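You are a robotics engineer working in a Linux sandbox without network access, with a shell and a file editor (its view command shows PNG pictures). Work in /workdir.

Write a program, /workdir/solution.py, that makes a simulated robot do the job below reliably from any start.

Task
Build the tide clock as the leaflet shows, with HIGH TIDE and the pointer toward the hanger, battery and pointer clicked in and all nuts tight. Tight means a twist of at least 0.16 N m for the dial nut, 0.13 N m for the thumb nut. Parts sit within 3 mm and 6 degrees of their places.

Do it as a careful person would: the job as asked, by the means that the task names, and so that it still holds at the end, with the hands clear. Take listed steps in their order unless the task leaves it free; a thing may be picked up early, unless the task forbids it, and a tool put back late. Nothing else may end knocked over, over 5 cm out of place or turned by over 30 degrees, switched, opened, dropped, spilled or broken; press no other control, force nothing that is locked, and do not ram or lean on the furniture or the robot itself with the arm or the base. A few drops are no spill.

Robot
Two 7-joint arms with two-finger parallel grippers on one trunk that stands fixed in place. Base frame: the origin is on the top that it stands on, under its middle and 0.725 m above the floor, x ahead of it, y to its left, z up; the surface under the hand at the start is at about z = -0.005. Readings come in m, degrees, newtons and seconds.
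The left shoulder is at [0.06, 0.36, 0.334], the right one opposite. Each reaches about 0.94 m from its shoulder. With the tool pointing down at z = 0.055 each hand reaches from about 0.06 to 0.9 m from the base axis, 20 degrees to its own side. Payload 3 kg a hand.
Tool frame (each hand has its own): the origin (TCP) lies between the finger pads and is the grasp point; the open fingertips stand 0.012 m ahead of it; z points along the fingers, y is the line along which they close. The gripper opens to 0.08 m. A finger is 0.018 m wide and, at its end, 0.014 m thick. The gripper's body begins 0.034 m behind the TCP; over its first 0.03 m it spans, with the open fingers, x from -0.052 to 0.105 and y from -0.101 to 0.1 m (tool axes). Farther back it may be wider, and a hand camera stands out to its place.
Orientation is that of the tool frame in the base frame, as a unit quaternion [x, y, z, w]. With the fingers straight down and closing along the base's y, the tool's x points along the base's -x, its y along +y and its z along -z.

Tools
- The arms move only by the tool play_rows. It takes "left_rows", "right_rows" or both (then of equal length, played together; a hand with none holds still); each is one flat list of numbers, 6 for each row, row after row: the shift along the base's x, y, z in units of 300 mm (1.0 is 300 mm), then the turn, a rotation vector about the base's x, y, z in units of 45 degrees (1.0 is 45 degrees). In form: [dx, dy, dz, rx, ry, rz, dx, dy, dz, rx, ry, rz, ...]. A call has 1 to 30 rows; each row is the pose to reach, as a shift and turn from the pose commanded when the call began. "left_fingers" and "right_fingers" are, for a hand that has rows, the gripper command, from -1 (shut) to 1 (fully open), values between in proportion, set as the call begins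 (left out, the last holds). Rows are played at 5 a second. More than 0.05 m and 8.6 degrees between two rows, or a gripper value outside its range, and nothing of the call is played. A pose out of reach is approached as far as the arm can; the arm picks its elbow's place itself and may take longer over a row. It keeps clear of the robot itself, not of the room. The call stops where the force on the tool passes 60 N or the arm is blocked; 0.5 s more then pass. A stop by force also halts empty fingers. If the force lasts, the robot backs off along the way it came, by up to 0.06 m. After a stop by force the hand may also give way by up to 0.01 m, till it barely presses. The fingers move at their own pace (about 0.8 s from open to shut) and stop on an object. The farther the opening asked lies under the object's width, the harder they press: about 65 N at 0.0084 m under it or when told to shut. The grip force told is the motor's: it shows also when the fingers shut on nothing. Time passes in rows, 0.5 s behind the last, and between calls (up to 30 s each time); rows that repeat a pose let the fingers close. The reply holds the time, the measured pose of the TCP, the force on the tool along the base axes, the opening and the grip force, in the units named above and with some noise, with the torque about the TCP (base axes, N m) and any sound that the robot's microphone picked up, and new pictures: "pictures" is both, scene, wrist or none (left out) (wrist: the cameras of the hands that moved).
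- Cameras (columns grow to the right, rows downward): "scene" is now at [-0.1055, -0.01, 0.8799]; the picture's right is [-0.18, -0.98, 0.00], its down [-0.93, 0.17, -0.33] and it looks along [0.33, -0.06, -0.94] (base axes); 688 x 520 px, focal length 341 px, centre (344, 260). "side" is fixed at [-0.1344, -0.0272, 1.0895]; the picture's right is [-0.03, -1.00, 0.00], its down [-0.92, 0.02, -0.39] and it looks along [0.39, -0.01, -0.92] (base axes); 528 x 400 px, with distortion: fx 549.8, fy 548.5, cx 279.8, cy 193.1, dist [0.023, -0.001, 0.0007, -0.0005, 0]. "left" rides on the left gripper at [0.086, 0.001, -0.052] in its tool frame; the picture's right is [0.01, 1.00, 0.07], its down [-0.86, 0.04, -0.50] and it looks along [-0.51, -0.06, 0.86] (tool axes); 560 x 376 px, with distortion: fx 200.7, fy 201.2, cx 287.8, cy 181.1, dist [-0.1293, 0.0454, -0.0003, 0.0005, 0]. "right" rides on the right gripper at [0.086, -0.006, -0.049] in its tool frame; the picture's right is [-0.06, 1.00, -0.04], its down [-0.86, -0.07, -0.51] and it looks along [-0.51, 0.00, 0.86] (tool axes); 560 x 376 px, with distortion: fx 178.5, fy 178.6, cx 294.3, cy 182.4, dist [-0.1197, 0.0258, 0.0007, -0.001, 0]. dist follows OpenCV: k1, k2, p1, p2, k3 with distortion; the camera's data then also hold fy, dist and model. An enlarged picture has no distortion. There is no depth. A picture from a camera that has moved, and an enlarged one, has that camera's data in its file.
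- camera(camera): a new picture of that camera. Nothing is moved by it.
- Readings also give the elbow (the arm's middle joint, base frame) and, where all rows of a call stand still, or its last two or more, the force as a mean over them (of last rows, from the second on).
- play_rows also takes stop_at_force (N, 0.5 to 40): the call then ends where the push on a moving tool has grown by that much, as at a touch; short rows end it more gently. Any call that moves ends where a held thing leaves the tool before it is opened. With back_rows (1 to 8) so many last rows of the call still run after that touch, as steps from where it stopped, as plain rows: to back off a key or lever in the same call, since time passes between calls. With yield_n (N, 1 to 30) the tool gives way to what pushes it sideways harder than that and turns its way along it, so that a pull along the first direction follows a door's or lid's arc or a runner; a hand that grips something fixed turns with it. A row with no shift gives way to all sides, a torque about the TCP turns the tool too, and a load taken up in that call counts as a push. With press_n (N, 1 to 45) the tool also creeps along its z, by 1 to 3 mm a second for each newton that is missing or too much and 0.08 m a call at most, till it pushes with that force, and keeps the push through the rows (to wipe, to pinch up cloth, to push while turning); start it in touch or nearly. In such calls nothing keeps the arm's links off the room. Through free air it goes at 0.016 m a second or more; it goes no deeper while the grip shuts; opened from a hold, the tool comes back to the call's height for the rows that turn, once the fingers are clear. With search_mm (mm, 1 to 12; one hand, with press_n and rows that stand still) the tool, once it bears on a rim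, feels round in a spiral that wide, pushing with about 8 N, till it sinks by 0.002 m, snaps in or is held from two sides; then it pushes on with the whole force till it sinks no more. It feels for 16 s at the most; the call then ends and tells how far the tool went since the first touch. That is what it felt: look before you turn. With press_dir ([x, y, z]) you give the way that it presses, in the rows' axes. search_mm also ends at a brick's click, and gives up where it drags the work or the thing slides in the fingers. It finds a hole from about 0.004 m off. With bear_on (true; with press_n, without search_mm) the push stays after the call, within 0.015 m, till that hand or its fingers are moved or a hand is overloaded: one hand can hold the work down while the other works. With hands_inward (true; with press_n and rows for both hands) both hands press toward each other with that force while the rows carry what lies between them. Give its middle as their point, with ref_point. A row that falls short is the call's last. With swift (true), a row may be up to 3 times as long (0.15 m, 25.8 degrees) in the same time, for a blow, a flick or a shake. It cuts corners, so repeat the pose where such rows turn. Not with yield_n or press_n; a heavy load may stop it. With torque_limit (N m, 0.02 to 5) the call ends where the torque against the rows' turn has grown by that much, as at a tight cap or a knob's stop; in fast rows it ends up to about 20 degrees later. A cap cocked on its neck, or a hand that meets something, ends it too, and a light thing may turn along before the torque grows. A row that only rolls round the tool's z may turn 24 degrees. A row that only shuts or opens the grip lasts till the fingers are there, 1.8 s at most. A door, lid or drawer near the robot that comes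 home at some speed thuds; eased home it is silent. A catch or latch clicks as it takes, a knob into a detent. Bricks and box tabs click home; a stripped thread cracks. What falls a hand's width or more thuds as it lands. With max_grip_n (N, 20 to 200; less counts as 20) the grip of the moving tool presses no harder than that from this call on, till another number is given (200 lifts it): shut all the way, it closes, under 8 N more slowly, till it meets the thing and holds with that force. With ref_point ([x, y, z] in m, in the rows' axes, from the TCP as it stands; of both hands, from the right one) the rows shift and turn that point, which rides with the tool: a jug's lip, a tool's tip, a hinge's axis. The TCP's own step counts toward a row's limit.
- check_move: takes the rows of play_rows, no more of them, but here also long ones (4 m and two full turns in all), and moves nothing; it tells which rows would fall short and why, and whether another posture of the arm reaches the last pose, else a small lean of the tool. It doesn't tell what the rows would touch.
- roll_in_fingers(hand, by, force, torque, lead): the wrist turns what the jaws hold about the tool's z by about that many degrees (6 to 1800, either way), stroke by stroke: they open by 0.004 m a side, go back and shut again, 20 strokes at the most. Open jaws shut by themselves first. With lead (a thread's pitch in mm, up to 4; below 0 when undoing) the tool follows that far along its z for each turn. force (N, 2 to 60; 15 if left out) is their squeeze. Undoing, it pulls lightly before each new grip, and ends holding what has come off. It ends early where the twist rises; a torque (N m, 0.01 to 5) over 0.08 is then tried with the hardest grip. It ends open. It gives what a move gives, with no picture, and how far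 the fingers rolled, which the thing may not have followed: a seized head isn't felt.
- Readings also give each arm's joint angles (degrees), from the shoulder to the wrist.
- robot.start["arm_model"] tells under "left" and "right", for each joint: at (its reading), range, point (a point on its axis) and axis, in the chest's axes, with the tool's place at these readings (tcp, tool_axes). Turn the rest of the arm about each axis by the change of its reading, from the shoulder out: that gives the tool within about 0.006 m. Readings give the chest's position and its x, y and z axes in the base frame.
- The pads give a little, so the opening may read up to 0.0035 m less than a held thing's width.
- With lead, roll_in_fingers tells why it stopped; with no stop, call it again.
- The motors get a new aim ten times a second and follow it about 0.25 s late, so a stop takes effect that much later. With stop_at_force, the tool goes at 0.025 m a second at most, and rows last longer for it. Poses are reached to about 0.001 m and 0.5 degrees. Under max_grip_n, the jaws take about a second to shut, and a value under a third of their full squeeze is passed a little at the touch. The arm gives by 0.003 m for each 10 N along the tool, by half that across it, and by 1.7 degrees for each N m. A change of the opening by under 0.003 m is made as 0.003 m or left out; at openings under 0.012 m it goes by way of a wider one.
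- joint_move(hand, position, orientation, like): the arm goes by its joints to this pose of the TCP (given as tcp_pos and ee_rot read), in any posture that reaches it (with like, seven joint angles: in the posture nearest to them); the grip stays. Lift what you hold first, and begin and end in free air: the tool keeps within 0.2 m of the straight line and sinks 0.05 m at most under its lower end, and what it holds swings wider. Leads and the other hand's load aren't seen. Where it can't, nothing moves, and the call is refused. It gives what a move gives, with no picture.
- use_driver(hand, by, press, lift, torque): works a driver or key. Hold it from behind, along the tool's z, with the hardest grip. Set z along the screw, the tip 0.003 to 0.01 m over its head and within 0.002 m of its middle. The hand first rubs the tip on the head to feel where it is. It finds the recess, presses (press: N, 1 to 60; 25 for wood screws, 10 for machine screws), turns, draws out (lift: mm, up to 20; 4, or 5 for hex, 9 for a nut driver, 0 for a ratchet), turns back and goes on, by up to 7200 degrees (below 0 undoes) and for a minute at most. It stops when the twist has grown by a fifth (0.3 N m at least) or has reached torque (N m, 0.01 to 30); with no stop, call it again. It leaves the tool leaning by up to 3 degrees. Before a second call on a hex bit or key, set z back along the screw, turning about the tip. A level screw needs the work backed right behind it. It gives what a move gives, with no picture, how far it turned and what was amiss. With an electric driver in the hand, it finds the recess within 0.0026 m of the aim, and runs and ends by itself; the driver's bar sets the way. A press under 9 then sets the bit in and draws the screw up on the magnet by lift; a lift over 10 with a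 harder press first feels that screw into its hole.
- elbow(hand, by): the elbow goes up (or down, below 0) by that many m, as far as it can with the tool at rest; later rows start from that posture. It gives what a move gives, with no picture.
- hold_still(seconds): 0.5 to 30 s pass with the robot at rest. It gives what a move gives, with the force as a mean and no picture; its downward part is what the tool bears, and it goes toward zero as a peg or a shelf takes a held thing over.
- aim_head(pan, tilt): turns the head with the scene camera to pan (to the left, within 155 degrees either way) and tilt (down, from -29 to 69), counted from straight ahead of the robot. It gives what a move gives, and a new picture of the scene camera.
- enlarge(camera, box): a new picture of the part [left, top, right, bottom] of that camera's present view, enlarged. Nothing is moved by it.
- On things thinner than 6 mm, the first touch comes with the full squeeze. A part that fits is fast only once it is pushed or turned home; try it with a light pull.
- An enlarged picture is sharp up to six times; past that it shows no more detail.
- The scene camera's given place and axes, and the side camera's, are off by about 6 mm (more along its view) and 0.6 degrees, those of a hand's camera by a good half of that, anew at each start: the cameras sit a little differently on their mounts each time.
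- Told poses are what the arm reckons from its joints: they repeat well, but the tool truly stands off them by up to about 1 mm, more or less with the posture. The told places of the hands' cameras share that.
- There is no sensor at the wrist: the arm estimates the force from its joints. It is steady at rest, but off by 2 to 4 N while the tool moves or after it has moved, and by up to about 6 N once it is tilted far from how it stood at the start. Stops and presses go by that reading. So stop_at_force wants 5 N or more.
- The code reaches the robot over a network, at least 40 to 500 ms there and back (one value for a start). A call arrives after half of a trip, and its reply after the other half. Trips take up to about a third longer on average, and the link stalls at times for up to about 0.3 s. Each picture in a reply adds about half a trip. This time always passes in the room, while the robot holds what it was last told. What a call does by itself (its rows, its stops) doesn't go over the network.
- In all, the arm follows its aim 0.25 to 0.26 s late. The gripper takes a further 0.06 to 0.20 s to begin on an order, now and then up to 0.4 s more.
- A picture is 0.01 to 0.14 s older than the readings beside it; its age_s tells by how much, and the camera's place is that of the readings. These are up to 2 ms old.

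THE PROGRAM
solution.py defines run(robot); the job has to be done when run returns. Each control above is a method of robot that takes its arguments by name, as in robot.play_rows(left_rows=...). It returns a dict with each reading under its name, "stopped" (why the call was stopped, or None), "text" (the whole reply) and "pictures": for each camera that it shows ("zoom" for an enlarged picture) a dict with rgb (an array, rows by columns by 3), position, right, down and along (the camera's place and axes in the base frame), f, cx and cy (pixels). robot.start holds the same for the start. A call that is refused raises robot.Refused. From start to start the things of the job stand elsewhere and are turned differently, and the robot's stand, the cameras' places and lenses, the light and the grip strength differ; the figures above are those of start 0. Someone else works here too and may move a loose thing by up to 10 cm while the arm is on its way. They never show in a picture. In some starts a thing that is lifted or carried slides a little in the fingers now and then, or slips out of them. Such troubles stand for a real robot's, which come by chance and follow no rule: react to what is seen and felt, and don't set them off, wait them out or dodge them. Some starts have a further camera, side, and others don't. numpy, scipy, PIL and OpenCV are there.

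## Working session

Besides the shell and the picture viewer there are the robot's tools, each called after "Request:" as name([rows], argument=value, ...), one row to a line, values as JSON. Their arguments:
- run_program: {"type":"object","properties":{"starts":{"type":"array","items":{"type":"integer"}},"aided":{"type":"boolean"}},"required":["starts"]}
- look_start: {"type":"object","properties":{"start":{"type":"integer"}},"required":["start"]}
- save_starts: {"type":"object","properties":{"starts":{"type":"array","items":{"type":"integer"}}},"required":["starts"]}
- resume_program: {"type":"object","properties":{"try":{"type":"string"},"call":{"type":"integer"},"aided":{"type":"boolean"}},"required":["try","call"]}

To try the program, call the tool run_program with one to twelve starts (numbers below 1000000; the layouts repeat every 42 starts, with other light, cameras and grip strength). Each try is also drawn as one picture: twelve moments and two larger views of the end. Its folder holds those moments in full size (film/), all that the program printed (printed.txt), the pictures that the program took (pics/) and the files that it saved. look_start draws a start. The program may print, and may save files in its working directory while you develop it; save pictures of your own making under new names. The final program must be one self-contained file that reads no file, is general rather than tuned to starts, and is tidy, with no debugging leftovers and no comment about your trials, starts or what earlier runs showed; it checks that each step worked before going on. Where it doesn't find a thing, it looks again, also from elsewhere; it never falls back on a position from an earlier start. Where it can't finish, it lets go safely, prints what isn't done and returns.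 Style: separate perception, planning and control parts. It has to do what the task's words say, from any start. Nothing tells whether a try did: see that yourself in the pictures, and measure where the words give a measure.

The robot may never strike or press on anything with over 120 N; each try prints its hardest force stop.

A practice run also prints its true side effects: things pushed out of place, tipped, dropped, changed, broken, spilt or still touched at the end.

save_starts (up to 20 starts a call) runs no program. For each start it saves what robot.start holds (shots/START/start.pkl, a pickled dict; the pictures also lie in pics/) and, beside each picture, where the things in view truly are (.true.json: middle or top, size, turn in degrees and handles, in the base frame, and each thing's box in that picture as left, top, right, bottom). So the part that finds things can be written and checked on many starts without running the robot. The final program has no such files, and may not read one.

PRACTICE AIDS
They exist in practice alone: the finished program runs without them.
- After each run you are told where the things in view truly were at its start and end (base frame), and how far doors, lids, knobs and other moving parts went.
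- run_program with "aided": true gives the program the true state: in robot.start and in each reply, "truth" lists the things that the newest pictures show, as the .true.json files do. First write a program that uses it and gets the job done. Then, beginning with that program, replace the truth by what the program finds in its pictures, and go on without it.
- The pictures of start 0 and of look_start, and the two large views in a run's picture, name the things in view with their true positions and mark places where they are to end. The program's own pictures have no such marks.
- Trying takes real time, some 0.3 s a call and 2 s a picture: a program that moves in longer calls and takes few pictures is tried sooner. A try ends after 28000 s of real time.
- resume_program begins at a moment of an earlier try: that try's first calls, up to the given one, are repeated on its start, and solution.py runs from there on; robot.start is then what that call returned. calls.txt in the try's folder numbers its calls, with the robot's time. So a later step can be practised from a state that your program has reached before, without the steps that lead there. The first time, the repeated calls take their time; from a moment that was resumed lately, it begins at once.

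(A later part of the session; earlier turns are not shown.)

```bash
cd /workdir && cat src/g_room.py src/h_plan.py
```

```text
# ======================================================================================
# Planning: room to move
# ======================================================================================

UPPER_ARM, FOREARM, WRIST_OFFSET, HAND_LENGTH = 0.327, 0.393, 0.088, 0.207
MIDDLE_TWIST = {"left": 135.0, "right": 225.0}
TWIST_RANGE = 156.0
FINGERTIP = 0.012
ROW_SHIFT, ROW_TURN = 0.044, 7.5


def skin(shape, spacing):
    """Points in metres all over the boxes of a shape."""
    points = []
    for low, high in shape.boxes:
        grid = lattice(*(np.linspace(a, b, math.ceil((b - a) / spacing) + 1) for a, b in zip(low, high)))
        points.append(grid[((grid == low) | (grid == high)).any(axis=1)])
    return np.vstack(points) * MM


PALM_SKIN = skin(PALM, 16)


@lru_cache(maxsize=None)
def finger_skin(opening):
    return skin(draw_fingers(opening), 7)


def lean_and_yaw(R):
    """Splits a tool orientation into its lean from straight down (a rotation vector) and its yaw."""
    lean = unit(np.cross(-UP, R[:, 2])) * math.degrees(math.acos(np.clip(-R[2, 2], -1, 1)))
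    return lean, bearing(turn(-lean) @ R[:, 0])


class Posture:
    """Roughly how an arm stands, elbow up, with its tool at a pose."""

    def __init__(self, hand, pose):
        self.shoulder = SHOULDERS[hand]
        self.pose = pose
        flange = pose.apply((0, 0, -HAND_LENGTH))
        self.swing = bearing(flange - self.shoulder)
        self.lean, yaw = lean_and_yaw(pose.R)
        self.twist = wrap(yaw - self.swing - MIDDLE_TWIST[hand])
        self.yaw = self.swing + MIDDLE_TWIST[hand] + self.twist
        self.wrist = flange - WRIST_OFFSET * unit(np.cross(pose.R[:, 2], heading(self.swing + 90)))
        self.stretch = np.linalg.norm(self.wrist - self.shoulder)

    @property
    def possible(self):
        return 0.176 < self.stretch < 0.716 and abs(self.twist) < TWIST_RANGE

    @property
    def strain(self):
        """0 for an easy posture, about 1 for each joint that nears its limit."""
        return (max(0.0, 0.25 - self.stretch) / 0.04 + max(0.0, self.stretch - 0.62) / 0.08
                + max(0.0, abs(self.twist) - 125) / 30)

    def links(self):
        """Centres and radii of balls that cover the arm behind the gripper."""
        way = unit(self.wrist - self.shoulder)
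        along = np.clip((UPPER_ARM ** 2 - FOREARM ** 2 + self.stretch ** 2) / (2 * self.stretch), -UPPER_ARM, UPPER_ARM)
        elbow = (self.shoulder + way * along
                 + np.cross(way, heading(self.swing + 90)) * math.sqrt(UPPER_ARM ** 2 - along ** 2))
        centres = [*self.pose.apply(lattice(0, 0, (-0.13, -0.19, -0.25))), self.wrist, (self.wrist + elbow) / 2, elbow]
        return np.array(centres), vec(0.07, 0.055, 0.055, 0.1, 0.09, 0.1)

    def polar(self):
        offset = self.pose.p - self.shoulder
        return vec(math.hypot(*offset[:2]), bearing(offset), self.pose.p[2], self.yaw, *self.lean[:2])


def from_polar(hand, polar):
    radius, swing, z, yaw, *lean = polar
    return Pose(SHOULDERS[hand] + radius * heading(swing), turn((*lean, 0)) @ pointing_down(yaw)).at_height(z)


def straight(start, end, shift=ROW_SHIFT):
    """Rows from one pose to another in a straight line."""
    count = math.ceil(max(np.linalg.norm(end.p - start.p) / shift,
                          np.linalg.norm(turn_between(start.R, end.R)) / ROW_TURN, 0.5))
    return [start.toward(end, (k + 1) / count) for k in range(count)]


def sweep(hand, corners):
    """Rows along a line of polar coordinates about the arm's own foot, which keeps the wrist in its range."""
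    rows = []
    for a, b in zip(corners, corners[1:]):
        step = b - a
        length = math.hypot(step[0], max(a[0], b[0]) * math.radians(step[1]), step[2])
        count = math.ceil(max(length / ROW_SHIFT, (abs(step[3]) + 1.5 * np.linalg.norm(step[4:])) / ROW_TURN))
        rows += [from_polar(hand, a + step * (k + 1) / count) for k in range(count)]
    return rows


@dataclass
class Bulk:
    """What moves with a hand: its fingers at an opening, and a held body, placed in the tool frame."""
    opening: float
    load: Body = None

    @cached_property
    def fingers(self):
        return finger_skin(round(self.opening / MM))

    @cached_property
    def points(self):
        return np.vstack([self.fingers, self.load.edges]) if self.load else self.fingers


class Room:
    """What is known to stand where."""

    def __init__(self, table):
        self.table = table
        self.walls = Body(draw_walls(table.depth / MM, table.width / MM), table.pose)
        self.size = 1.0
        self.leaflet = None
        self.clock = None
        self.loose = []
        self.fitted = {}

    @property
    def level(self):
        return self.table.pose.p[2]

    @property
    def things(self):
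        return [*filter(None, [self.clock]), *self.loose]

    @property
    def fixtures(self):
        return [TRUNK, *filter(None, [self.leaflet])]

    def screens(self, but=None):
        """The things that may hide another one; the rest does not, as things lie in it."""
        return [thing.body for thing in self.things if thing is not but and thing.kind is not REST]

    def height(self, drawn):
        """The height in the room of a height in the case's drawing."""
        return self.level + drawn * self.size * MM

    def correct(self, offset, size):
        """Shifts and scales all that is known, once a hand has measured the case more exactly."""
        self.size = size
        self.table.pose = self.table.pose.shifted(offset)
        self.walls, self.leaflet = self.walls.shifted(offset), self.leaflet.shifted(offset)
        for thing in self.things:
            thing.body = Body(thing.body.shape, thing.body.pose.shifted(offset), size)

    def seated(self, seat):
        """The body of a part where it sits, or where it is to sit."""
        play = self.fitted[SEATS[0]][0] * (1, 1, 0) if seat.on_shaft else 0
        place, yaw = self.fitted.get(seat, (vec(*seat.place) + play, seat.lead))
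        clock = self.clock.body
        return Body(seat.kind.shape, Pose.upright(clock.to_room(place), clock.pose.yaw + yaw), self.size)

    def gap(self, seat):
        """How far a part in the clock still stands above its seat."""
        return (self.fitted[seat][0][2] - seat.place[2]) * self.size * MM

    def set_gap(self, seat, gap):
        self.build_in(seat, self.seated(seat).shifted(UP * (gap - self.gap(seat))))

    def skew(self, seat):
        """How far a part in the clock is turned from the way that it was meant to point."""
        return self.fitted[seat][1] - seat.lead

    def clock_without(self, left_out=None):
        """The case with the parts in it as one body."""
        shape = Shape().join(CASE.shape)
        shape.paints = CASE.shape.paints
        for seat, (place, yaw) in self.fitted.items():
            if seat is not left_out:
                shape.join(seat.kind.shape, place, yaw)
        return Body(shape, self.clock.body.pose, self.size)

    def build_in(self, seat, body):
        """Notes that a part sits in the clock as this body, or with None that it does not."""
        self.fitted.pop(seat, None)
        if body:
            yaw = wrap(body.pose.yaw - self.clock.body.pose.yaw, seat.kind.symmetry) if seat.kind.symmetry else 0.0
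            place = self.clock.body.to_drawing(body.pose.p)
            place[:2] = seat.place[:2] + np.clip(place - seat.place, -PLAY, PLAY)[:2]
            self.fitted[seat] = (place, yaw)
        self.clock.body = self.clock_without()
        self.clock.kind = replace(CASE, shape=self.clock.body.shape)

    def clearance(self, hand, poses, bulk, handled=None):
        """The least gap between the arm and the room at any of some tool poses; the fingers may touch one thing."""
        tips = np.vstack([pose.apply(bulk.points) for pose in poses])
        palm = np.vstack([pose.apply(PALM_SKIN) for pose in poses])
        whole = np.vstack([tips, palm])
        centres, radii = map(np.concatenate, zip(*(Posture(hand, pose).links() for pose in poses)))
        gaps = [palm[:, 2].min() - self.level - 0.004, POST.distance(whole).min() - 0.002,
                (POST.distance(centres, 0.15) - radii).min() + 0.02]
        for side, body in COLUMNS.items():
            gaps.append(body.distance(whole).min() / 2)
            if side != hand:
                gaps.append((body.distance(centres, 0.15) - radii).min() / 2 + 0.003)
        for body in filter(None, (self.walls, self.leaflet)):
            gaps += [body.distance(whole).min() - 0.014, (body.distance(centres, 0.15) - radii).min()]
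        for thing in self.things:
            cradles = handled and thing.kind is REST and flat_distance(thing.body.pose.p, handled.body.pose.p) < 0.022
            gaps.append(thing.body.distance(palm if thing is handled or cradles else whole).min())
        return min(gaps)

    def travel_height(self, pose, bulk):
        """The TCP height at which the hand and its load pass over everything that lies on the table."""
        hanging = pose.p[2] - pose.apply(np.vstack([bulk.points, PALM_SKIN]))[:, 2].min()
        return self.height(CASE.shape.height) + 0.014 + hanging

    def routes(self, hand, start, end, bulk):
        """Ways from one pose to another that keep clear of the room, the shorter ones first."""
        a, b = Posture(hand, start).polar(), Posture(hand, end).polar()
        lowest = max(self.travel_height(start, bulk), self.travel_height(end, bulk))
        ends = [pose.at_height(max(pose.p[2], lowest)) for pose in (start, end)]
        needed = min(0.012, self.clearance(hand, ends, bulk)) - 0.002
        for extra in (0.0, 0.07, 0.15, 0.25):
            up, down = a.copy(), b.copy()
            up[2], down[2] = max(a[2], lowest + extra), max(b[2], lowest + extra)
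            front = Posture(hand, Pose(vec(0.3, SHOULDERS[hand][1] / 6, 0), start.R)).polar()
            detours = [[], [np.r_[up[:2], down[2:]]], [np.r_[down[:2], up[2:]]],
                       [np.r_[down[0], up[1], down[2:]]], [np.r_[up[0], down[1], up[2:]]],
                       [np.r_[front[:2], up[2:]], np.r_[front[:2], down[2:]]]]
            for detour in detours:
                rows = sweep(hand, [a, up, *detour, down, b]) or [end]
                if self.clearance(hand, [*ends, *(row for row in rows if row.p[2] > lowest - 1e-5)], bulk) >= needed:
                    yield rows

    def parking_places(self, hand):
        """Poses high over an arm's own side of the table, the ones furthest out of the way first."""
        inward = -np.sign(SHOULDERS[hand][1])
        places = [from_polar(hand, (radius, swing, 0.53, swing + 180, 0, 0))
                  for swing in inward * np.arange(0, 70, 10) for radius in (0.34, 0.40, 0.46)]
        return sorted(places, key=lambda place: -min(self.clearance(hand, [place], Bulk(0.08)), 0.02))


# ======================================================================================
# Planning: looks, grips and strokes
# ======================================================================================

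FETCH_PITCHES = (0, 20, 35, 48, -20, -30)
SLACK_TO_TAKE, SLACK_TO_LEAVE = 9 * MM, 4 * MM


def tool_pose(body, grip):
    """The tool's pose for a grip; a pitched hand holds with the lower corners of its pads."""
    R = body.pose.R @ pointing_down(grip.yaw, grip.pitch)
    pad = vec(-5.5 * np.sign(grip.pitch), 0, 9) * MM
    above_tips = (3 * abs(R[2, 2]) + 3.5 * abs(R[2, 0])) * MM
    return Pose(body.to_room(grip.spot) + UP * above_tips - R @ pad, R)


def column(room, pose, bulk):
    """Poses from one near the table straight up to the height of travel."""
    top = max(room.travel_height(pose, bulk) - pose.p[2], 0.0)
    return [pose.raised(height) for height in (0, min(top, 0.012), min(top, 0.03), top)]


def effort(room, hand, poses, bulk, handled=None, roomy=0.006):
    """How awkward some tool poses are for an arm: 0 if easy and roomy, endless if they cannot be had."""
    postures = [Posture(hand, pose) for pose in poses]
    if not all(posture.possible for posture in postures):
        return math.inf
    gap = room.clearance(hand, poses, bulk, handled)
    return max(posture.strain for posture in postures) + 2 * max(0.0, 1 - gap / roomy) if gap > 0 else math.inf


@dataclass
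class Move:
    """A thing is to be taken with a grip from source to goal, which is in the clock or else on the table."""
    hand: str
    grip: Grip
    source: Body
    goal: Body
    into_clock: bool
    cost: float

    @property
    def key(self):
        return self.hand, self.grip.spot[:2], self.grip.yaw, self.grip.pitch, self.into_clock

    @property
    def width(self):
        return self.grip.width * self.goal.size * MM

    def fills(self, opening):
        """Whether fingers that shut to an opening have the thing between them."""
        return max(self.width - 4.5 * MM, 1 * MM) < opening < self.width + 2.5 * MM


def grip_effort(room, hand, body, grip, slack, handled, roomy):
    bulk = Bulk(grip.width * body.size * MM + slack)
    return effort(room, hand, column(room, tool_pose(body, grip), bulk), bulk, handled, roomy)


def moves_into_clock(room, thing, seat, body=None):
    """Ways to put a thing straight into its seat, from where it lies or from where body lies."""
    goal = room.seated(seat).at_height(room.height(seat.landing))
    goals = [goal.swung(angle) for angle in range(0, 360, thing.kind.symmetry or 15)]
    body, known, moves = body or thing.body, {}, []
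    for hand, grip in itertools.product(HANDS, thing.kind.grips):
        taking = grip.cost + grip_effort(room, hand, body, grip, SLACK_TO_TAKE, thing, 0.008)
        if taking == math.inf:
            continue
        options, twist = [], Posture(hand, tool_pose(body, grip)).twist
        for target in goals:
            pose = tool_pose(target, grip)
            key = (hand, *pose.p.round(3), round(pose.yaw))
            if key not in known:
                known[key] = grip_effort(room, hand, target, grip, SLACK_TO_LEAVE, thing, 0.004), Posture(hand, pose).twist
            leaving, end_twist = known[key]
            options.append(Move(hand, grip, body, target, True, taking + leaving + abs(end_twist - twist) / 900))
        moves.append(min(options, key=lambda move: move.cost))
    return [move for move in moves if move.cost < math.inf]


def free_places(room, hand, thing):
    """Places on the table with room for a thing and the fingers round it, the best for an arm first."""
    places = room.table.places(0.02)
    places = places[room.table.covers(places, thing.body.radius + 0.03) & (places[:, 0] > 0.14)]
    bodies = room.fixtures + [other.body for other in room.things if other is not thing]
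    gaps = np.min([body.distance(places + UP * 0.002, 0.3) for body in bodies], axis=0) - thing.body.radius
    stretch = {side: np.abs(np.linalg.norm((places - SHOULDERS[side])[:, :2], axis=1) - 0.5) for side in HANDS}
    merit = np.minimum(gaps, 0.05) - np.maximum(stretch[hand] - 0.14, 0) - 0.05 * sum(stretch.values())
    merit[gaps < 0.008] = -np.inf
    while merit.max() > -np.inf:
        best = places[merit.argmax()]
        merit[np.linalg.norm(places - best, axis=1) < 0.06] = -np.inf
        yield best


def resting_places(room, hand, thing, grip):
    """Bodies as which a thing held with a grip can be set on the table, the best first."""
    for place in itertools.islice(free_places(room, hand, thing), 6):
        easy = bearing(place - SHOULDERS[hand]) + 180 - grip.yaw
        for angle in (0, 40, -40, 80, -80, 120, -120, 180):
            body = thing.body.at(Pose.upright(place, easy + angle))
            if grip_effort(room, hand, body, grip, SLACK_TO_TAKE, thing, 0.012) < 1.0:
                yield body


def moves_to_table(room, thing, seat):
    """Ways to fetch a thing out of an awkward place to one from which it can be put into its seat."""
    holds = []
    for hand, grip, pitch in itertools.product(HANDS, thing.kind.spare_grips or thing.kind.grips, FETCH_PITCHES):
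        grip = replace(grip, pitch=pitch)
        cost = abs(pitch) / 40 + grip_effort(room, hand, thing.body, grip, SLACK_TO_TAKE, thing, 0.008)
        if cost < math.inf:
            holds.append((cost, hand, grip))
    for cost, hand, grip in sorted(holds, key=lambda hold: hold[0]):
        for body in itertools.islice(resting_places(room, hand, thing, grip), 12):
            if moves_into_clock(room, thing, seat, body):
                yield Move(hand, grip, thing.body, body, False, cost)
                break


def viewpoints(room, hand, camera, body, like, bulk, distance, slant):
    """Tool poses from which a hand's camera sees a whole body, best at a slant from above and turned like a given one."""
    centre = (body.edges.min(axis=0) + body.edges.max(axis=0)) / 2
    radius = np.linalg.norm(body.edges - centre, axis=1).max() + 0.012
    distance = distance or max(0.14, 1.8 * radius)
    spare = max(0.0, camera.half_angle - math.degrees(math.atan2(radius, distance)))
    wanted, options = Posture(hand, like), []
    for angle, pitch, further in itertools.product(range(-180, 180, 30), (0, 20, 35, 48, -20), (1.0, 1.4)):
        R = pointing_down(wanted.yaw + angle, pitch)
        for aside in {float(np.clip(30 - pitch - slant, -spare, spare)), 0.0}:
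            sight = R @ turn((0, aside, 0)) @ camera.mount.R[:, 2]
            eye = centre - sight * distance * further
            pose = Pose(eye - R @ camera.mount.p, R)
            posture = Posture(hand, pose)
            cost = (abs(math.degrees(math.acos(-sight[2])) - slant) / 40 + abs(posture.twist - wanted.twist) / 120
                    + 2 * (further - 1) + np.linalg.norm(posture.lean - wanted.lean) / 25 + posture.strain)
            line = np.linspace(centre + UP * 0.01, eye, 16)
            if posture.possible and all(fixture.distance(line).min() > 0 for fixture in room.fixtures):
                options.append((cost, pose))
    for _, pose in sorted(options, key=lambda option: option[0]):
        if pose.p[2] > room.level + 0.04 and room.clearance(hand, column(room, pose, bulk), bulk) > 0.012:
            yield pose


def poses_to_press(room, hand, point, yaws):
    """Tool poses that put the shut fingertips on a point of the clock, the best first."""
    poses = [Pose(point + UP * FINGERTIP, pointing_down(yaw)) for yaw in yaws]
    costs = [effort(room, hand, column(room, pose, Bulk(0)), Bulk(0), room.clock) + k / 50 for k, pose in enumerate(poses)]
    return [poses[k] for k in np.argsort(costs) if costs[k] < math.inf]


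def stroke_range(room, hand, point, opening):
    """The widest run of tool yaws, as its lowest and highest, through which a hand can roll about a point."""
    middle = bearing(point - SHOULDERS[hand]) + MIDDLE_TWIST[hand]
    yaws = middle + np.arange(-150, 151, 7.5)

    def clear(yaw):
        pose = Pose(point, pointing_down(yaw))
        return Posture(hand, pose).possible and room.clearance(hand, [pose], Bulk(opening), room.clock) > 0.002

    runs = [list(run) for free, run in itertools.groupby(yaws, clear) if free]
    run = max(runs, key=len, default=[middle])
    return run[0], run[-1]
```

```bash
cd /workdir && cat src/k_arm.py src/m_look.py
```

```text
# ======================================================================================
# Control: arms and cameras
# ======================================================================================

GIVE = vec(0.15, 0.15, 0.3) * MM  # how far an arm with its tool pointing down yields for each newton
TOUCH_FORCE, GUARD_FORCE = 6.0, 10.0
ROLL_STEP = 23.5


class Setback(Exception):
    """A step did not work out and may be tried again."""


class Camera:
    """A camera on a carrier. error is how it truly sits on its mount, tone how the table looks to it."""

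    def __init__(self, robot, name, picture, carrier):
        self.robot, self.name = robot, name
        self.mount = carrier.inverse() @ camera_pose(picture)
        self.frame = vec(*picture["rgb"].shape[1::-1])
        self.focal, self.centre = picture["f"], vec(picture["cx"], picture["cy"])
        self.bend = picture.get("dist", (0, 0))[:2]
        self.half_angle = math.degrees(math.atan2(min(self.centre[1], self.frame[1] - self.centre[1]), self.focal))
        self.error = np.zeros(6)
        self.tone = None

    def box(self, carrier, points, margin):
        """The part of the picture that holds some points and a margin round them."""
        local = (carrier @ self.mount).local(points)
        depth = np.maximum(local[:, 2:], 0.03)
        flat = local[:, :2] / depth
        square = np.minimum((flat ** 2).sum(axis=1, keepdims=True), 2.5)
        pixels = flat * (1 + self.bend[0] * square + self.bend[1] * square ** 2) * self.focal + self.centre
        low = np.clip((pixels - margin * self.focal / depth).min(axis=0), 0, self.frame)
        high = np.clip((pixels + margin * self.focal / depth).max(axis=0), 0, self.frame)
        sides = self.frame * max(*((high - low) / self.frame), 1 / 6)
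        corner = np.clip((low + high - sides) / 2, 0, self.frame - sides)
        return *corner, *(corner + sides)

    def look(self, carrier, points=None, margin=0.0, screens=()):
        box = (0, 0, *self.frame) if points is None else self.box(carrier, points, margin)
        reply = self.robot.enlarge(camera=self.name, box=[int(value) for value in box])
        return View(reply["pictures"]["zoom"], self.error, screens)


def encode(start, poses):
    """Poses as the robot's rows, counted from a commanded pose; turns run on past half a circle."""
    rows, last = [], np.zeros(3)
    for pose in poses:
        rotvec = turn_between(start.R, pose.R)
        other = rotvec - 360 * unit(rotvec)
        last = other if np.linalg.norm(other - last) < np.linalg.norm(rotvec - last) else rotvec
        rows += [*((pose.p - start.p) / 0.3), *(last / 45)]
    return [float(value) for value in rows]


class Arm:
    """One arm with its gripper and camera. aim is the pose last commanded, pose the one last measured.

    load is the thing in the fingers, with its body placed in the tool frame.
    """

    def __init__(self, robot, hand, room):
        self.robot, self.hand, self.room = robot, hand, room
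        self.heard_click = False
        self.read(robot.start)
        self.aim = self.pose
        self.camera = Camera(robot, hand, robot.start["pictures"][hand], self.pose)
        self.load = None
        self.parked = False
        self.calibrated = False

    def read(self, reply):
        self.pose = Pose(vec(*reply[self.hand + "_tcp_pos"]), Rotation.from_quat(reply[self.hand + "_ee_rot"]).as_matrix())
        self.elbow = vec(*reply[self.hand + "_elbow"])
        self.force = vec(*reply[self.hand + "_ft_force"])
        self.twist = reply[self.hand + "_ft_torque"][2]
        self.opening = reply[self.hand + "_grip_width"]
        self.heard_click |= any(line.startswith("heard") and ("snap" in line or "click" in line)
                                for line in reply["text"].splitlines())

    @property
    def bulk(self):
        return Bulk(self.opening, self.load and self.load.body)

    @property
    def fingers(self):
        return Body(draw_fingers(round(self.opening / MM)), self.pose)

    @property
    def carried(self):
        return self.load.body.at(self.pose @ self.load.body.pose)

    def look(self, points=None, margin=0.0):
        return self.camera.look(self.pose, points, margin, [self.fingers, self.carried] if self.load else [self.fingers])

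    def reaches(self, poses):
        """Whether the robot says that it can follow these rows from where it stands."""
        lowest = int(np.argmin([pose.p[2] for pose in poses]))
        picks = sorted({lowest, *np.linspace(len(poses) - 1, 0, 29).round().astype(int)})
        try:
            reply = self.robot.check_move(**{self.hand + "_rows": encode(self.aim, [poses[k] for k in picks])})
        except self.robot.Refused:
            return False
        return "fall short" not in reply["text"]

    def play(self, poses, opening=None, **options):
        """Plays one call of rows and tells why it stopped early, if it did."""
        options[self.hand + "_rows"] = encode(self.aim, poses)
        if opening is not None:
            options[self.hand + "_fingers"] = float(np.clip(opening / 0.04 - 1, -1, 1))
        reply = self.robot.play_rows(**options)
        self.read(reply)
        self.parked = False
        stopped = reply["stopped"]
        if stopped and "row's line" in stopped:
            way = unit(poses[-1].p - self.aim.p)
            self.aim = Pose(self.aim.p + way * (way @ (self.pose.p - self.aim.p)), poses[-1].R)
        elif stopped or "out of reach" in reply["text"]:
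            self.aim = self.pose
        else:
            self.aim = poses[-1]
        return stopped

    def set_fingers(self, opening):
        self.play([self.aim], opening)

    def raise_elbow(self):
        """Brings back an elbow that has drifted aside, and tells how far it then is from the walls."""
        posture = Posture(self.hand, self.aim)
        aside = abs((self.elbow - posture.shoulder) @ heading(posture.swing + 90))
        if aside > (0.04 if self.room.walls.distance(self.elbow[None], 1.0)[0] < 0.3 else 0.12):
            self.read(self.robot.elbow(hand=self.hand, by=0.3))
        return self.room.walls.distance(self.elbow[None], 1.0)[0]

    def follow(self, poses, opening=None, **options):
        """Moves through free air."""
        stopped = self.play(poses, opening, **options)
        if stopped or np.linalg.norm(self.pose.p - poses[-1].p) > 0.006:
            raise Setback(f"the {self.hand} hand did not get through: {stopped or 'out of reach'}")

    def go(self, goal, opening=None):
        """Moves in a straight line; unless that is upward, slowly and ready to stop at a touch."""
        guard = {} if goal.p[2] > self.aim.p[2] + 0.002 else {"stop_at_force": GUARD_FORCE}
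        self.follow(straight(self.aim, goal, 0.025), opening, **guard)

    def way(self, goal, bulk, then=()):
        """Rows that lead to a pose clear of the room, if the robot can follow them and some more."""
        routes = itertools.islice(self.room.routes(self.hand, self.aim, goal, bulk), 6)
        return next((rows for rows in routes if self.reaches([*rows, *then])), None)

    def travel(self, goal, opening=None):
        """Goes to a pose by a clear way, in short legs while the elbow is near a wall; tells if there was a way."""
        slack, bulk = self.raise_elbow(), replace(self.bulk, opening=max(self.opening, opening or 0))
        rows = self.way(goal, bulk)
        if not rows:
            return False
        above = goal.at_height(self.room.travel_height(goal, bulk))
        descends = goal.p[2] < above.p[2] - 0.004
        if descends:
            rows = [row for row in rows if flat_distance(row.p, goal.p) > 1e-5 or row.p[2] > above.p[2] - 1e-5] + [above]
        while rows:
            count = int(np.clip((slack - 0.12) / 0.015, 5, 24))
            self.follow(rows[:count], opening)
            rows = rows[count:]
            slack = self.raise_elbow() if rows else slack
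        if descends:
            self.go(goal)
        return True

    def rise(self, extra=0.0):
        height = self.room.travel_height(self.aim, self.bulk) + extra
        if height > self.aim.p[2]:
            self.go(self.aim.at_height(height))

    def park(self):
        """Takes the arm out of the way of the other one and of the head's view, with its elbow straight up."""
        if self.parked:
            return
        if not any(self.travel(place) for place in self.room.parking_places(self.hand)):
            raise Setback(f"the {self.hand} arm finds no way to its parking place")
        swing = Posture(self.hand, self.aim).swing * -np.sign(SHOULDERS[self.hand][1])
        self.read(self.robot.joint_move(hand=self.hand, position=self.aim.p.tolist(),
                                        orientation=Rotation.from_matrix(self.aim.R).as_quat().tolist(),
                                        like=[float(swing), -35, 0, 121, 0, 94, 0]))
        self.parked = True

    def bear_down(self, force):
        """Aims so far under the tool that the arm's give presses with a force; tells whether something bears it."""
        depth = force * GIVE[2]
        self.play(straight(self.aim, self.aim.at_height(self.pose.p[2] - depth), 2 * MM))
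        return self.pose.p[2] - self.aim.p[2] > 0.55 * depth

    def push(self, force, unloaded):
        """Shifts the aim until the tool pushes with a force, counted from the reading that it gave unloaded."""
        start = self.pose.p
        for _ in range(3):
            missing = force - (unloaded - self.force)
            missing[np.abs(missing) < 3] = 0
            if not missing.any() or np.linalg.norm(self.pose.p - start) > 1.5 * MM:
                return
            self.play(straight(self.aim, self.aim.shifted(np.clip(missing, -25, 25) * GIVE), 2 * MM))

    def ease_off(self):
        """Takes the push off the tool, so that it does not spring forward when it lets go."""
        if np.linalg.norm(self.aim.p - self.pose.p) > 5 * MM:
            self.play([Pose(self.pose.p, self.aim.R)])
        self.play([Pose(self.pose.p, self.aim.R)])

    def feel_down(self, z, step=1.5 * MM):
        """Lowers the tool gently toward a height, and tells whether it came to bear on something."""
        while self.aim.p[2] > z + 0.1 * MM:
            stopped = self.play(straight(self.aim, self.aim.at_height(z), step)[:30], stop_at_force=TOUCH_FORCE)
            if stopped and "force" not in stopped:
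                raise Setback(f"the {self.hand} hand was stopped on its way down: {stopped}")
            if (stopped or self.pose.p[2] > self.aim.p[2] + 0.8 * MM) and self.bear_down(TOUCH_FORCE):
                return True
        return False

    def roll(self, angle, opening=None, end=None):
        """Rolls the upright tool, anticlockwise from above; it may open first, and go on to a point afterwards."""
        count = max(math.ceil(abs(angle) / ROLL_STEP), 1)
        rows = [self.aim.nudged(vec(0, 0, 0, 0, 0, angle * (k + 1) / count)) for k in range(count)]
        stopped = self.play([self.aim, self.aim, *rows, Pose(end, rows[-1].R)] if opening else rows, opening)
        if stopped:
            raise Setback(f"the {self.hand} hand was stopped while turning: {stopped}")


# ======================================================================================
# Control: looking
# ======================================================================================

HEAD_TILES = list(itertools.product(((-0.1, 0.36), (0.26, 0.78)), ((-0.68, 0.08), (-0.08, 0.64))))
OUT_OF_THE_HEADS_SIGHT = [(0.19, -0.47), (0.33, -0.54), (0.11, 0.0), (0.19, 0.47), (0.33, 0.54)]
SEARCH_DISC = Shape().circle(100, 0, 16).tube(0, 100, 0, 1)


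class Lookout:
    """Takes the pictures that keep the room's map true, and lets one arm at a time into the room."""

    def __init__(self, robot, room, arms):
        self.robot, self.room, self.arms = robot, room, arms
        self.head = None
        self.doubts = []

    def colours(self, camera, view, screens=()):
        room = self.room
        places = room.table.places(0.008)
        places = places[view.shows(view.project(places))]
        for body in room.fixtures + [thing.body for thing in room.things]:
            places = places[body.distance(places + UP * 0.002) > 0.012]
        if len(places) > 20:
            camera.tone = main_tone(tones(view.sample(view.project(places))), camera.tone)
        tone = main_tone(tones(view.smooth[::8, ::8]).reshape(-1, 3)) if camera.tone is None else camera.tone
        return Colours(view, tone, [*room.fixtures, *screens])

    def missing(self, kind):
        wanted = 1 if kind is REST else sum(seat.kind is kind and seat not in self.room.fitted for seat in SEATS)
        return wanted - sum(thing.kind is kind for thing in self.room.loose)

    def gather(self, pictures):
        """Adds the missing loose things that some pictures show, the large ones first."""
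        room, places = self.room, self.room.table.places(0.003)
        for kind in KINDS:
            if self.missing(kind) <= 0:
                continue
            seen = [thing for colours in pictures for thing in spot(kind, colours, places, room.size)]
            for thing, doubt in itertools.product(seen, self.doubts):
                if doubt.kind is kind and flat_distance(doubt.body.pose.p, thing.body.pose.p) < 0.02:
                    thing.score *= 0.85
            while self.missing(kind) > 0 and (best := surest(seen)):
                room.loose.append(best)
                seen = [thing for thing in seen if flat_distance(thing.body.pose.p, best.body.pose.p) > 0.015]
                for colours in pictures:
                    colours.hide(best.body)

    def find_clock(self, overview):
        """Finds the case, with whatever is in it, from the head; at first its size is open, too."""
        room = self.room
        kind, sizes = (room.clock.kind, [room.size]) if room.clock else (CASE, [1.0, 0.9, 0.95, 1.05, 1.1])
        seen = []
        for place in overview.peaks(kind.shape, room.table.places(0.006), sizes[0], 3):
            colours = self.colours(self.head, self.head.look(ORIGIN, place[None], 0.15))
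            seen += [(thing, colours.view) for size in sizes for thing in spot(kind, colours, patch(place, 0.021, 0.003), size, 1)]
            if surest((thing for thing, _ in seen), 0.75):
                break
        clock = surest(thing for thing, _ in seen)
        if not clock:
            raise Setback("the case is not to be seen")
        if not room.clock:
            clock.body = fit(clock.body, [dict(seen)[clock]], freedom(yaw=3, size=0.03), reach=(2, 1, 0.6)).body
        room.clock, room.size = clock, clock.body.size

    def survey(self):
        """Maps the table anew from the head, with both arms out of the way."""
        room = self.room
        for arm in self.arms.values():
            arm.park()
        if not self.head:
            self.head = Camera(self.robot, "scene", self.robot.aim_head(pan=0, tilt=69)["pictures"]["scene"], ORIGIN)
        overview = self.colours(self.head, self.head.look(ORIGIN))
        if not room.leaflet:
            room.leaflet = find_leaflet(overview, room.table)
            overview.hide(room.leaflet)
        self.find_clock(overview)
        room.loose = []
        self.gather([self.colours(self.head, self.head.look(ORIGIN, lattice(xs, ys, room.level)), [room.clock.body])
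                     for xs, ys in HEAD_TILES])

    def search_table(self, kind):
        """Looks over the table with the hands' cameras until a missing thing turns up."""
        room = self.room
        places = np.vstack([[(x, y, room.level) for x, y in OUT_OF_THE_HEADS_SIGHT],
                            *(lattice((0.05, 0.22, 0.39, 0.56), y, room.level) for y in np.arange(-0.54, 0.55, 0.18))])
        for place in places[room.table.covers(places, -0.04)]:
            if any(fixture.distance(place[None] + UP * 0.01)[0] < 0 for fixture in room.fixtures):
                continue
            arm = self.use("left" if place[1] > 0.01 else "right")
            disc = Body(SEARCH_DISC, Pose(place))
            if self.hover_over(arm, disc, arm.aim):
                self.gather([self.colours(arm.camera, arm.look(disc.edges, 0.02), room.screens())])
            if any(thing.kind is kind for thing in room.loose):
                return

    def find(self, kind):
        if not any(thing.kind is kind for thing in self.room.loose):
            self.search_table(kind)
        thing = surest((thing for thing in self.room.loose if thing.kind is kind), 0)
        if not thing:
            raise Setback(f"the {kind.name} is nowhere to be seen")
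        return thing

    def use(self, hand):
        """Gives the room to one arm."""
        arm = self.arms[hand]
        for other in self.arms.values():
            if other is not arm:
                other.park()
        if not arm.calibrated:
            self.calibrate(arm)
        return arm

    def hover_over(self, arm, body, like, opening=None, distance=None, slant=0):
        bulk = replace(arm.bulk, opening=opening or arm.opening)
        poses = viewpoints(self.room, arm.hand, arm.camera, body, like, bulk, distance, slant)
        return any(arm.travel(pose, opening) for pose in itertools.islice(poses, 10))

    def find_again(self, arm, thing, view, span, least):
        """Tells whether a view shows a thing within a span of its known place with some score, and notes where."""
        room = self.room
        colours = self.colours(arm.camera, view, room.screens(thing))
        kind = thing.kind if arm.calibrated else replace(thing.kind, heights=(0, -7, 7, -14, 14))
        found = surest(spot(kind, colours, patch(thing.body.pose.at_height(room.level).p, span, 0.003), room.size, 2), least)
        if found:
            thing.body, thing.score = found.body, found.score
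        return bool(found)

    def study(self, arm, thing, like, opening=None, distance=None):
        """Looks down on a thing from close by, following it if it has been moved, and returns that view."""
        slant = 0
        for _ in range(4):
            if not self.hover_over(arm, thing.body, like, opening, distance, slant):
                raise Setback(f"the {arm.hand} hand cannot get a look at the {thing.kind.name}")
            view = arm.look(thing.body.edges, 0.022)
            if self.find_again(arm, thing, view, 0.021, 0.45):
                return view
            if not self.find_again(arm, thing, arm.look(), 0.135, 0.53):
                if slant:
                    break
                slant, distance = 30, 0.24
        self.doubts.append(thing)
        raise Setback(f"the {thing.kind.name} is not where it was seen")

    def touch_rim(self, arm):
        """The height at which the shut fingers meet the case's rim, or the ring on it, and that height in the drawing."""
        room = self.room
        drawn = RIM_HEIGHT + sum(seat.kind.shape.height for seat in room.fitted if seat.kind is RING)
        for angle in sorted((90, 270, 45, 135, 225, 315), key=lambda a: abs(wrap(a + room.clock.body.pose.yaw, 180)), reverse=True):
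            point = room.clock.body.to_room(74 * heading(angle) + UP * drawn)
            for pose in poses_to_press(room, arm.hand, point, room.clock.body.pose.yaw + angle + vec(0, 180)):
                if arm.travel(pose.raised(0.018), 0.0) and arm.feel_down(pose.p[2] - 0.018):
                    return arm.pose.p[2] - FINGERTIP, drawn
        raise Setback(f"the {arm.hand} hand did not meet the case's rim")

    def calibrate(self, arm):
        """Finds how a hand's camera truly sits, and the table's height and the parts' size, on the case."""
        room, clock = self.room, self.room.clock
        known, views, sightings = clock.body.pose.p, [], []
        middle = bearing(known - SHOULDERS[arm.hand]) + MIDDLE_TWIST[arm.hand]
        sense = np.sign(Posture(arm.hand, arm.aim).twist) or 1
        for twist, distance in ((110, None), (20, 0.16), (-70, 0.24), (-130, 0.16)):
            views.append(self.study(arm, clock, Pose(known, pointing_down(middle + sense * twist)), 0.0, distance))
            sightings.append(clock.body)
            clock.body = clock.body.at_height(room.level)
        found = fit_camera(sightings, views, room.level, 0.004)
        if not found:
            raise Setback("the pictures of the case do not agree")
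        clock.body = found.body
        touched, drawn = self.touch_rim(arm)
        arm.rise()
        found = fit_camera(sightings, [*views, arm.look(clock.body.edges, 0.006)], touched - drawn * found.body.size * MM, 0.0)
        if not found:
            raise Setback("the case does not stand where the hand felt it")
        offset = found.body.pose.p - known
        if any(other.calibrated for other in self.arms.values()) or np.linalg.norm(offset) > 0.025:
            offset = offset * (0, 0, 1)
        room.correct(offset, found.body.size)
        self.head.error = self.head.error + np.r_[offset @ self.head.mount.R, 0, 0, 0]
        clock.body, arm.camera.error, arm.calibrated = found.body, found.camera_error, True

    def fix_clock(self, view, screens, by_movement=False):
        """Makes the clock's place exact by the edges of the case alone, or of the movement alone."""
        room, clock = self.room, self.room.clock
        pieces = [replace(clock.body, shape=CASE.shape), *(room.seated(seat) for seat in SEATS if seat in room.fitted)]
        guide, turns = (pieces.pop(1), [0]) if by_movement else (pieces.pop(0), [0, -1.5, 1.5])
        found = best_fit([guide.swung(angle) for angle in turns], [view], freedom(xy=0.6 * MM, z=0.5 * MM, yaw=max(turns) / 2),
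                         [*screens, *pieces], reach=(0.8, 0.4, 0.25), bias=0.12)
        if found.score() > 0.45:
            exact = view.slide(found.body, guide.pose.p[2])
            clock.body = clock.body.at(exact.pose @ guide.pose.inverse() @ clock.body.pose)

    def track_clock(self, arm, screens=()):
        """Tells whether the clock is still about where it was, and notes its exact place."""
        clock = self.room.clock
        view = arm.look(clock.body.edges, 0.006)
        body = search(clock.body, view, 3 * MM, (0, -2, 2), screens, cells=4)
        found = fit(body, [view], freedom(z=1 * MM, yaw=2), screens)
        if found.score() < 0.4:
            return False
        clock.body = view.slide(found.body, self.room.level)
        self.fix_clock(view, screens)
        return True

    def line_up(self, arm, seat):
        """Measures, in one picture, how the load sits in the fingers and where that stands which is to take it."""
        room, carried, tool = self.room, arm.carried, arm.pose
        view = arm.look(np.vstack([carried.edges, room.seated(seat).edges]), 0.008)
        view.screens, screens = [arm.fingers], [room.clock.body]
        turning = 3 * bool(seat.kind.symmetry)
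        found = fit(carried, [view], freedom(xy=0.5 * MM, z=0.5 * MM, tilt=0.5, yaw=turning), screens, reach=(0.8, 0.4, 0.25))
        if found.score() < 0.7:
            guesses = [search(carried, view, 6 * MM, screens=screens)]
            guesses += [carried.swung(angle, tool.p, axis) for axis in tool.R.T[:2] for angle in (-8, -5, -2.5, 2.5, 5, 8)]
            slid = best_fit(guesses, [view], freedom(xy=2 * MM, z=2 * MM, tilt=3, yaw=turning), screens, pivot=tool.p)
            found = slid if slid.score() > found.score() + 0.1 else found
        if found.score() < 0.35:
            return False
        arm.load.body = carried.at(tool.inverse() @ found.body.pose)
        if found.body.pose.p[2] > room.height(seat.entry):
            self.fix_clock(view, [found.body], seat.on_shaft)
        return True

    def inspect(self, arm, seat):
        """Looks at a part in the clock, from several sides if need be, and notes how it sits or that it is not there."""
        room = self.room
        for aside in (0, 90, -180):
            self.study(arm, room.clock, arm.aim.nudged(vec(0, 0, 0, 0, 0, aside)))
            self.track_clock(arm, [room.seated(seat)])
            part, screens = room.seated(seat), [room.clock_without(seat)]
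            view = arm.look(part.edges, 0.01)
            turns = sorted(range(-18, 19, 3), key=abs) if seat.kind.symmetry else [0]
            found = fit(search(part, view, 3 * MM, turns, screens, cells=6), [view], freedom(z=0.7 * MM, yaw=max(turns)), screens)
            if found.score() > 0.4 and flat_distance(found.body.pose.p, part.pose.p) < 3.5 * MM:
                return room.build_in(seat, view.slide(found.body, part.pose.p[2]))
        room.build_in(seat, None)
        raise Setback(f"the {seat.name} is not in its place")

    def watch_turning(self, arm, seat, most):
        """How far the clock has turned with the nut that the hand is on, in degrees clockwise."""
        room, clock = self.room, self.room.clock
        body, nut = room.clock_without(seat), room.seated(seat)
        view = arm.look(body.edges, 0.004)
        turns = {0.0, likeliest_turn(body, nut.pose.p, np.arange(4, -most - 6, -1.0), view, [nut])}
        found = best_fit([body.swung(angle, nut.pose.p) for angle in turns], [view], freedom(z=1 * MM, yaw=2), [nut])
        if found.score() < 0.3:
            raise Setback("the clock has moved away under the hand")
        clock.body = clock.body.at(view.slide(found.body, room.level).pose)
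        return wrap(body.pose.yaw - found.body.pose.yaw)

    def gauge_nut(self, arm, seat):
        """How far the nut between the fingers seems to stand above its seat."""
        room = self.room
        nut, known = room.seated(seat), room.clock_without(seat)
        view = arm.look(nut.edges, 0.016)
        clock = fit(known, [view], freedom(xy=1 * MM), [nut], reach=(0.8, 0.4, 0.25)).body
        guesses = [nut.shifted(clock.pose.p - known.pose.p + UP * rise) for rise in vec(0, -1, 1) * MM]
        found = best_fit(guesses, [view], freedom(xy=0.0, z=1 * MM), [clock], reach=(0.5, 0.3, 0.2))
        return room.gap(seat) + found.body.pose.p[2] - nut.pose.p[2]
```

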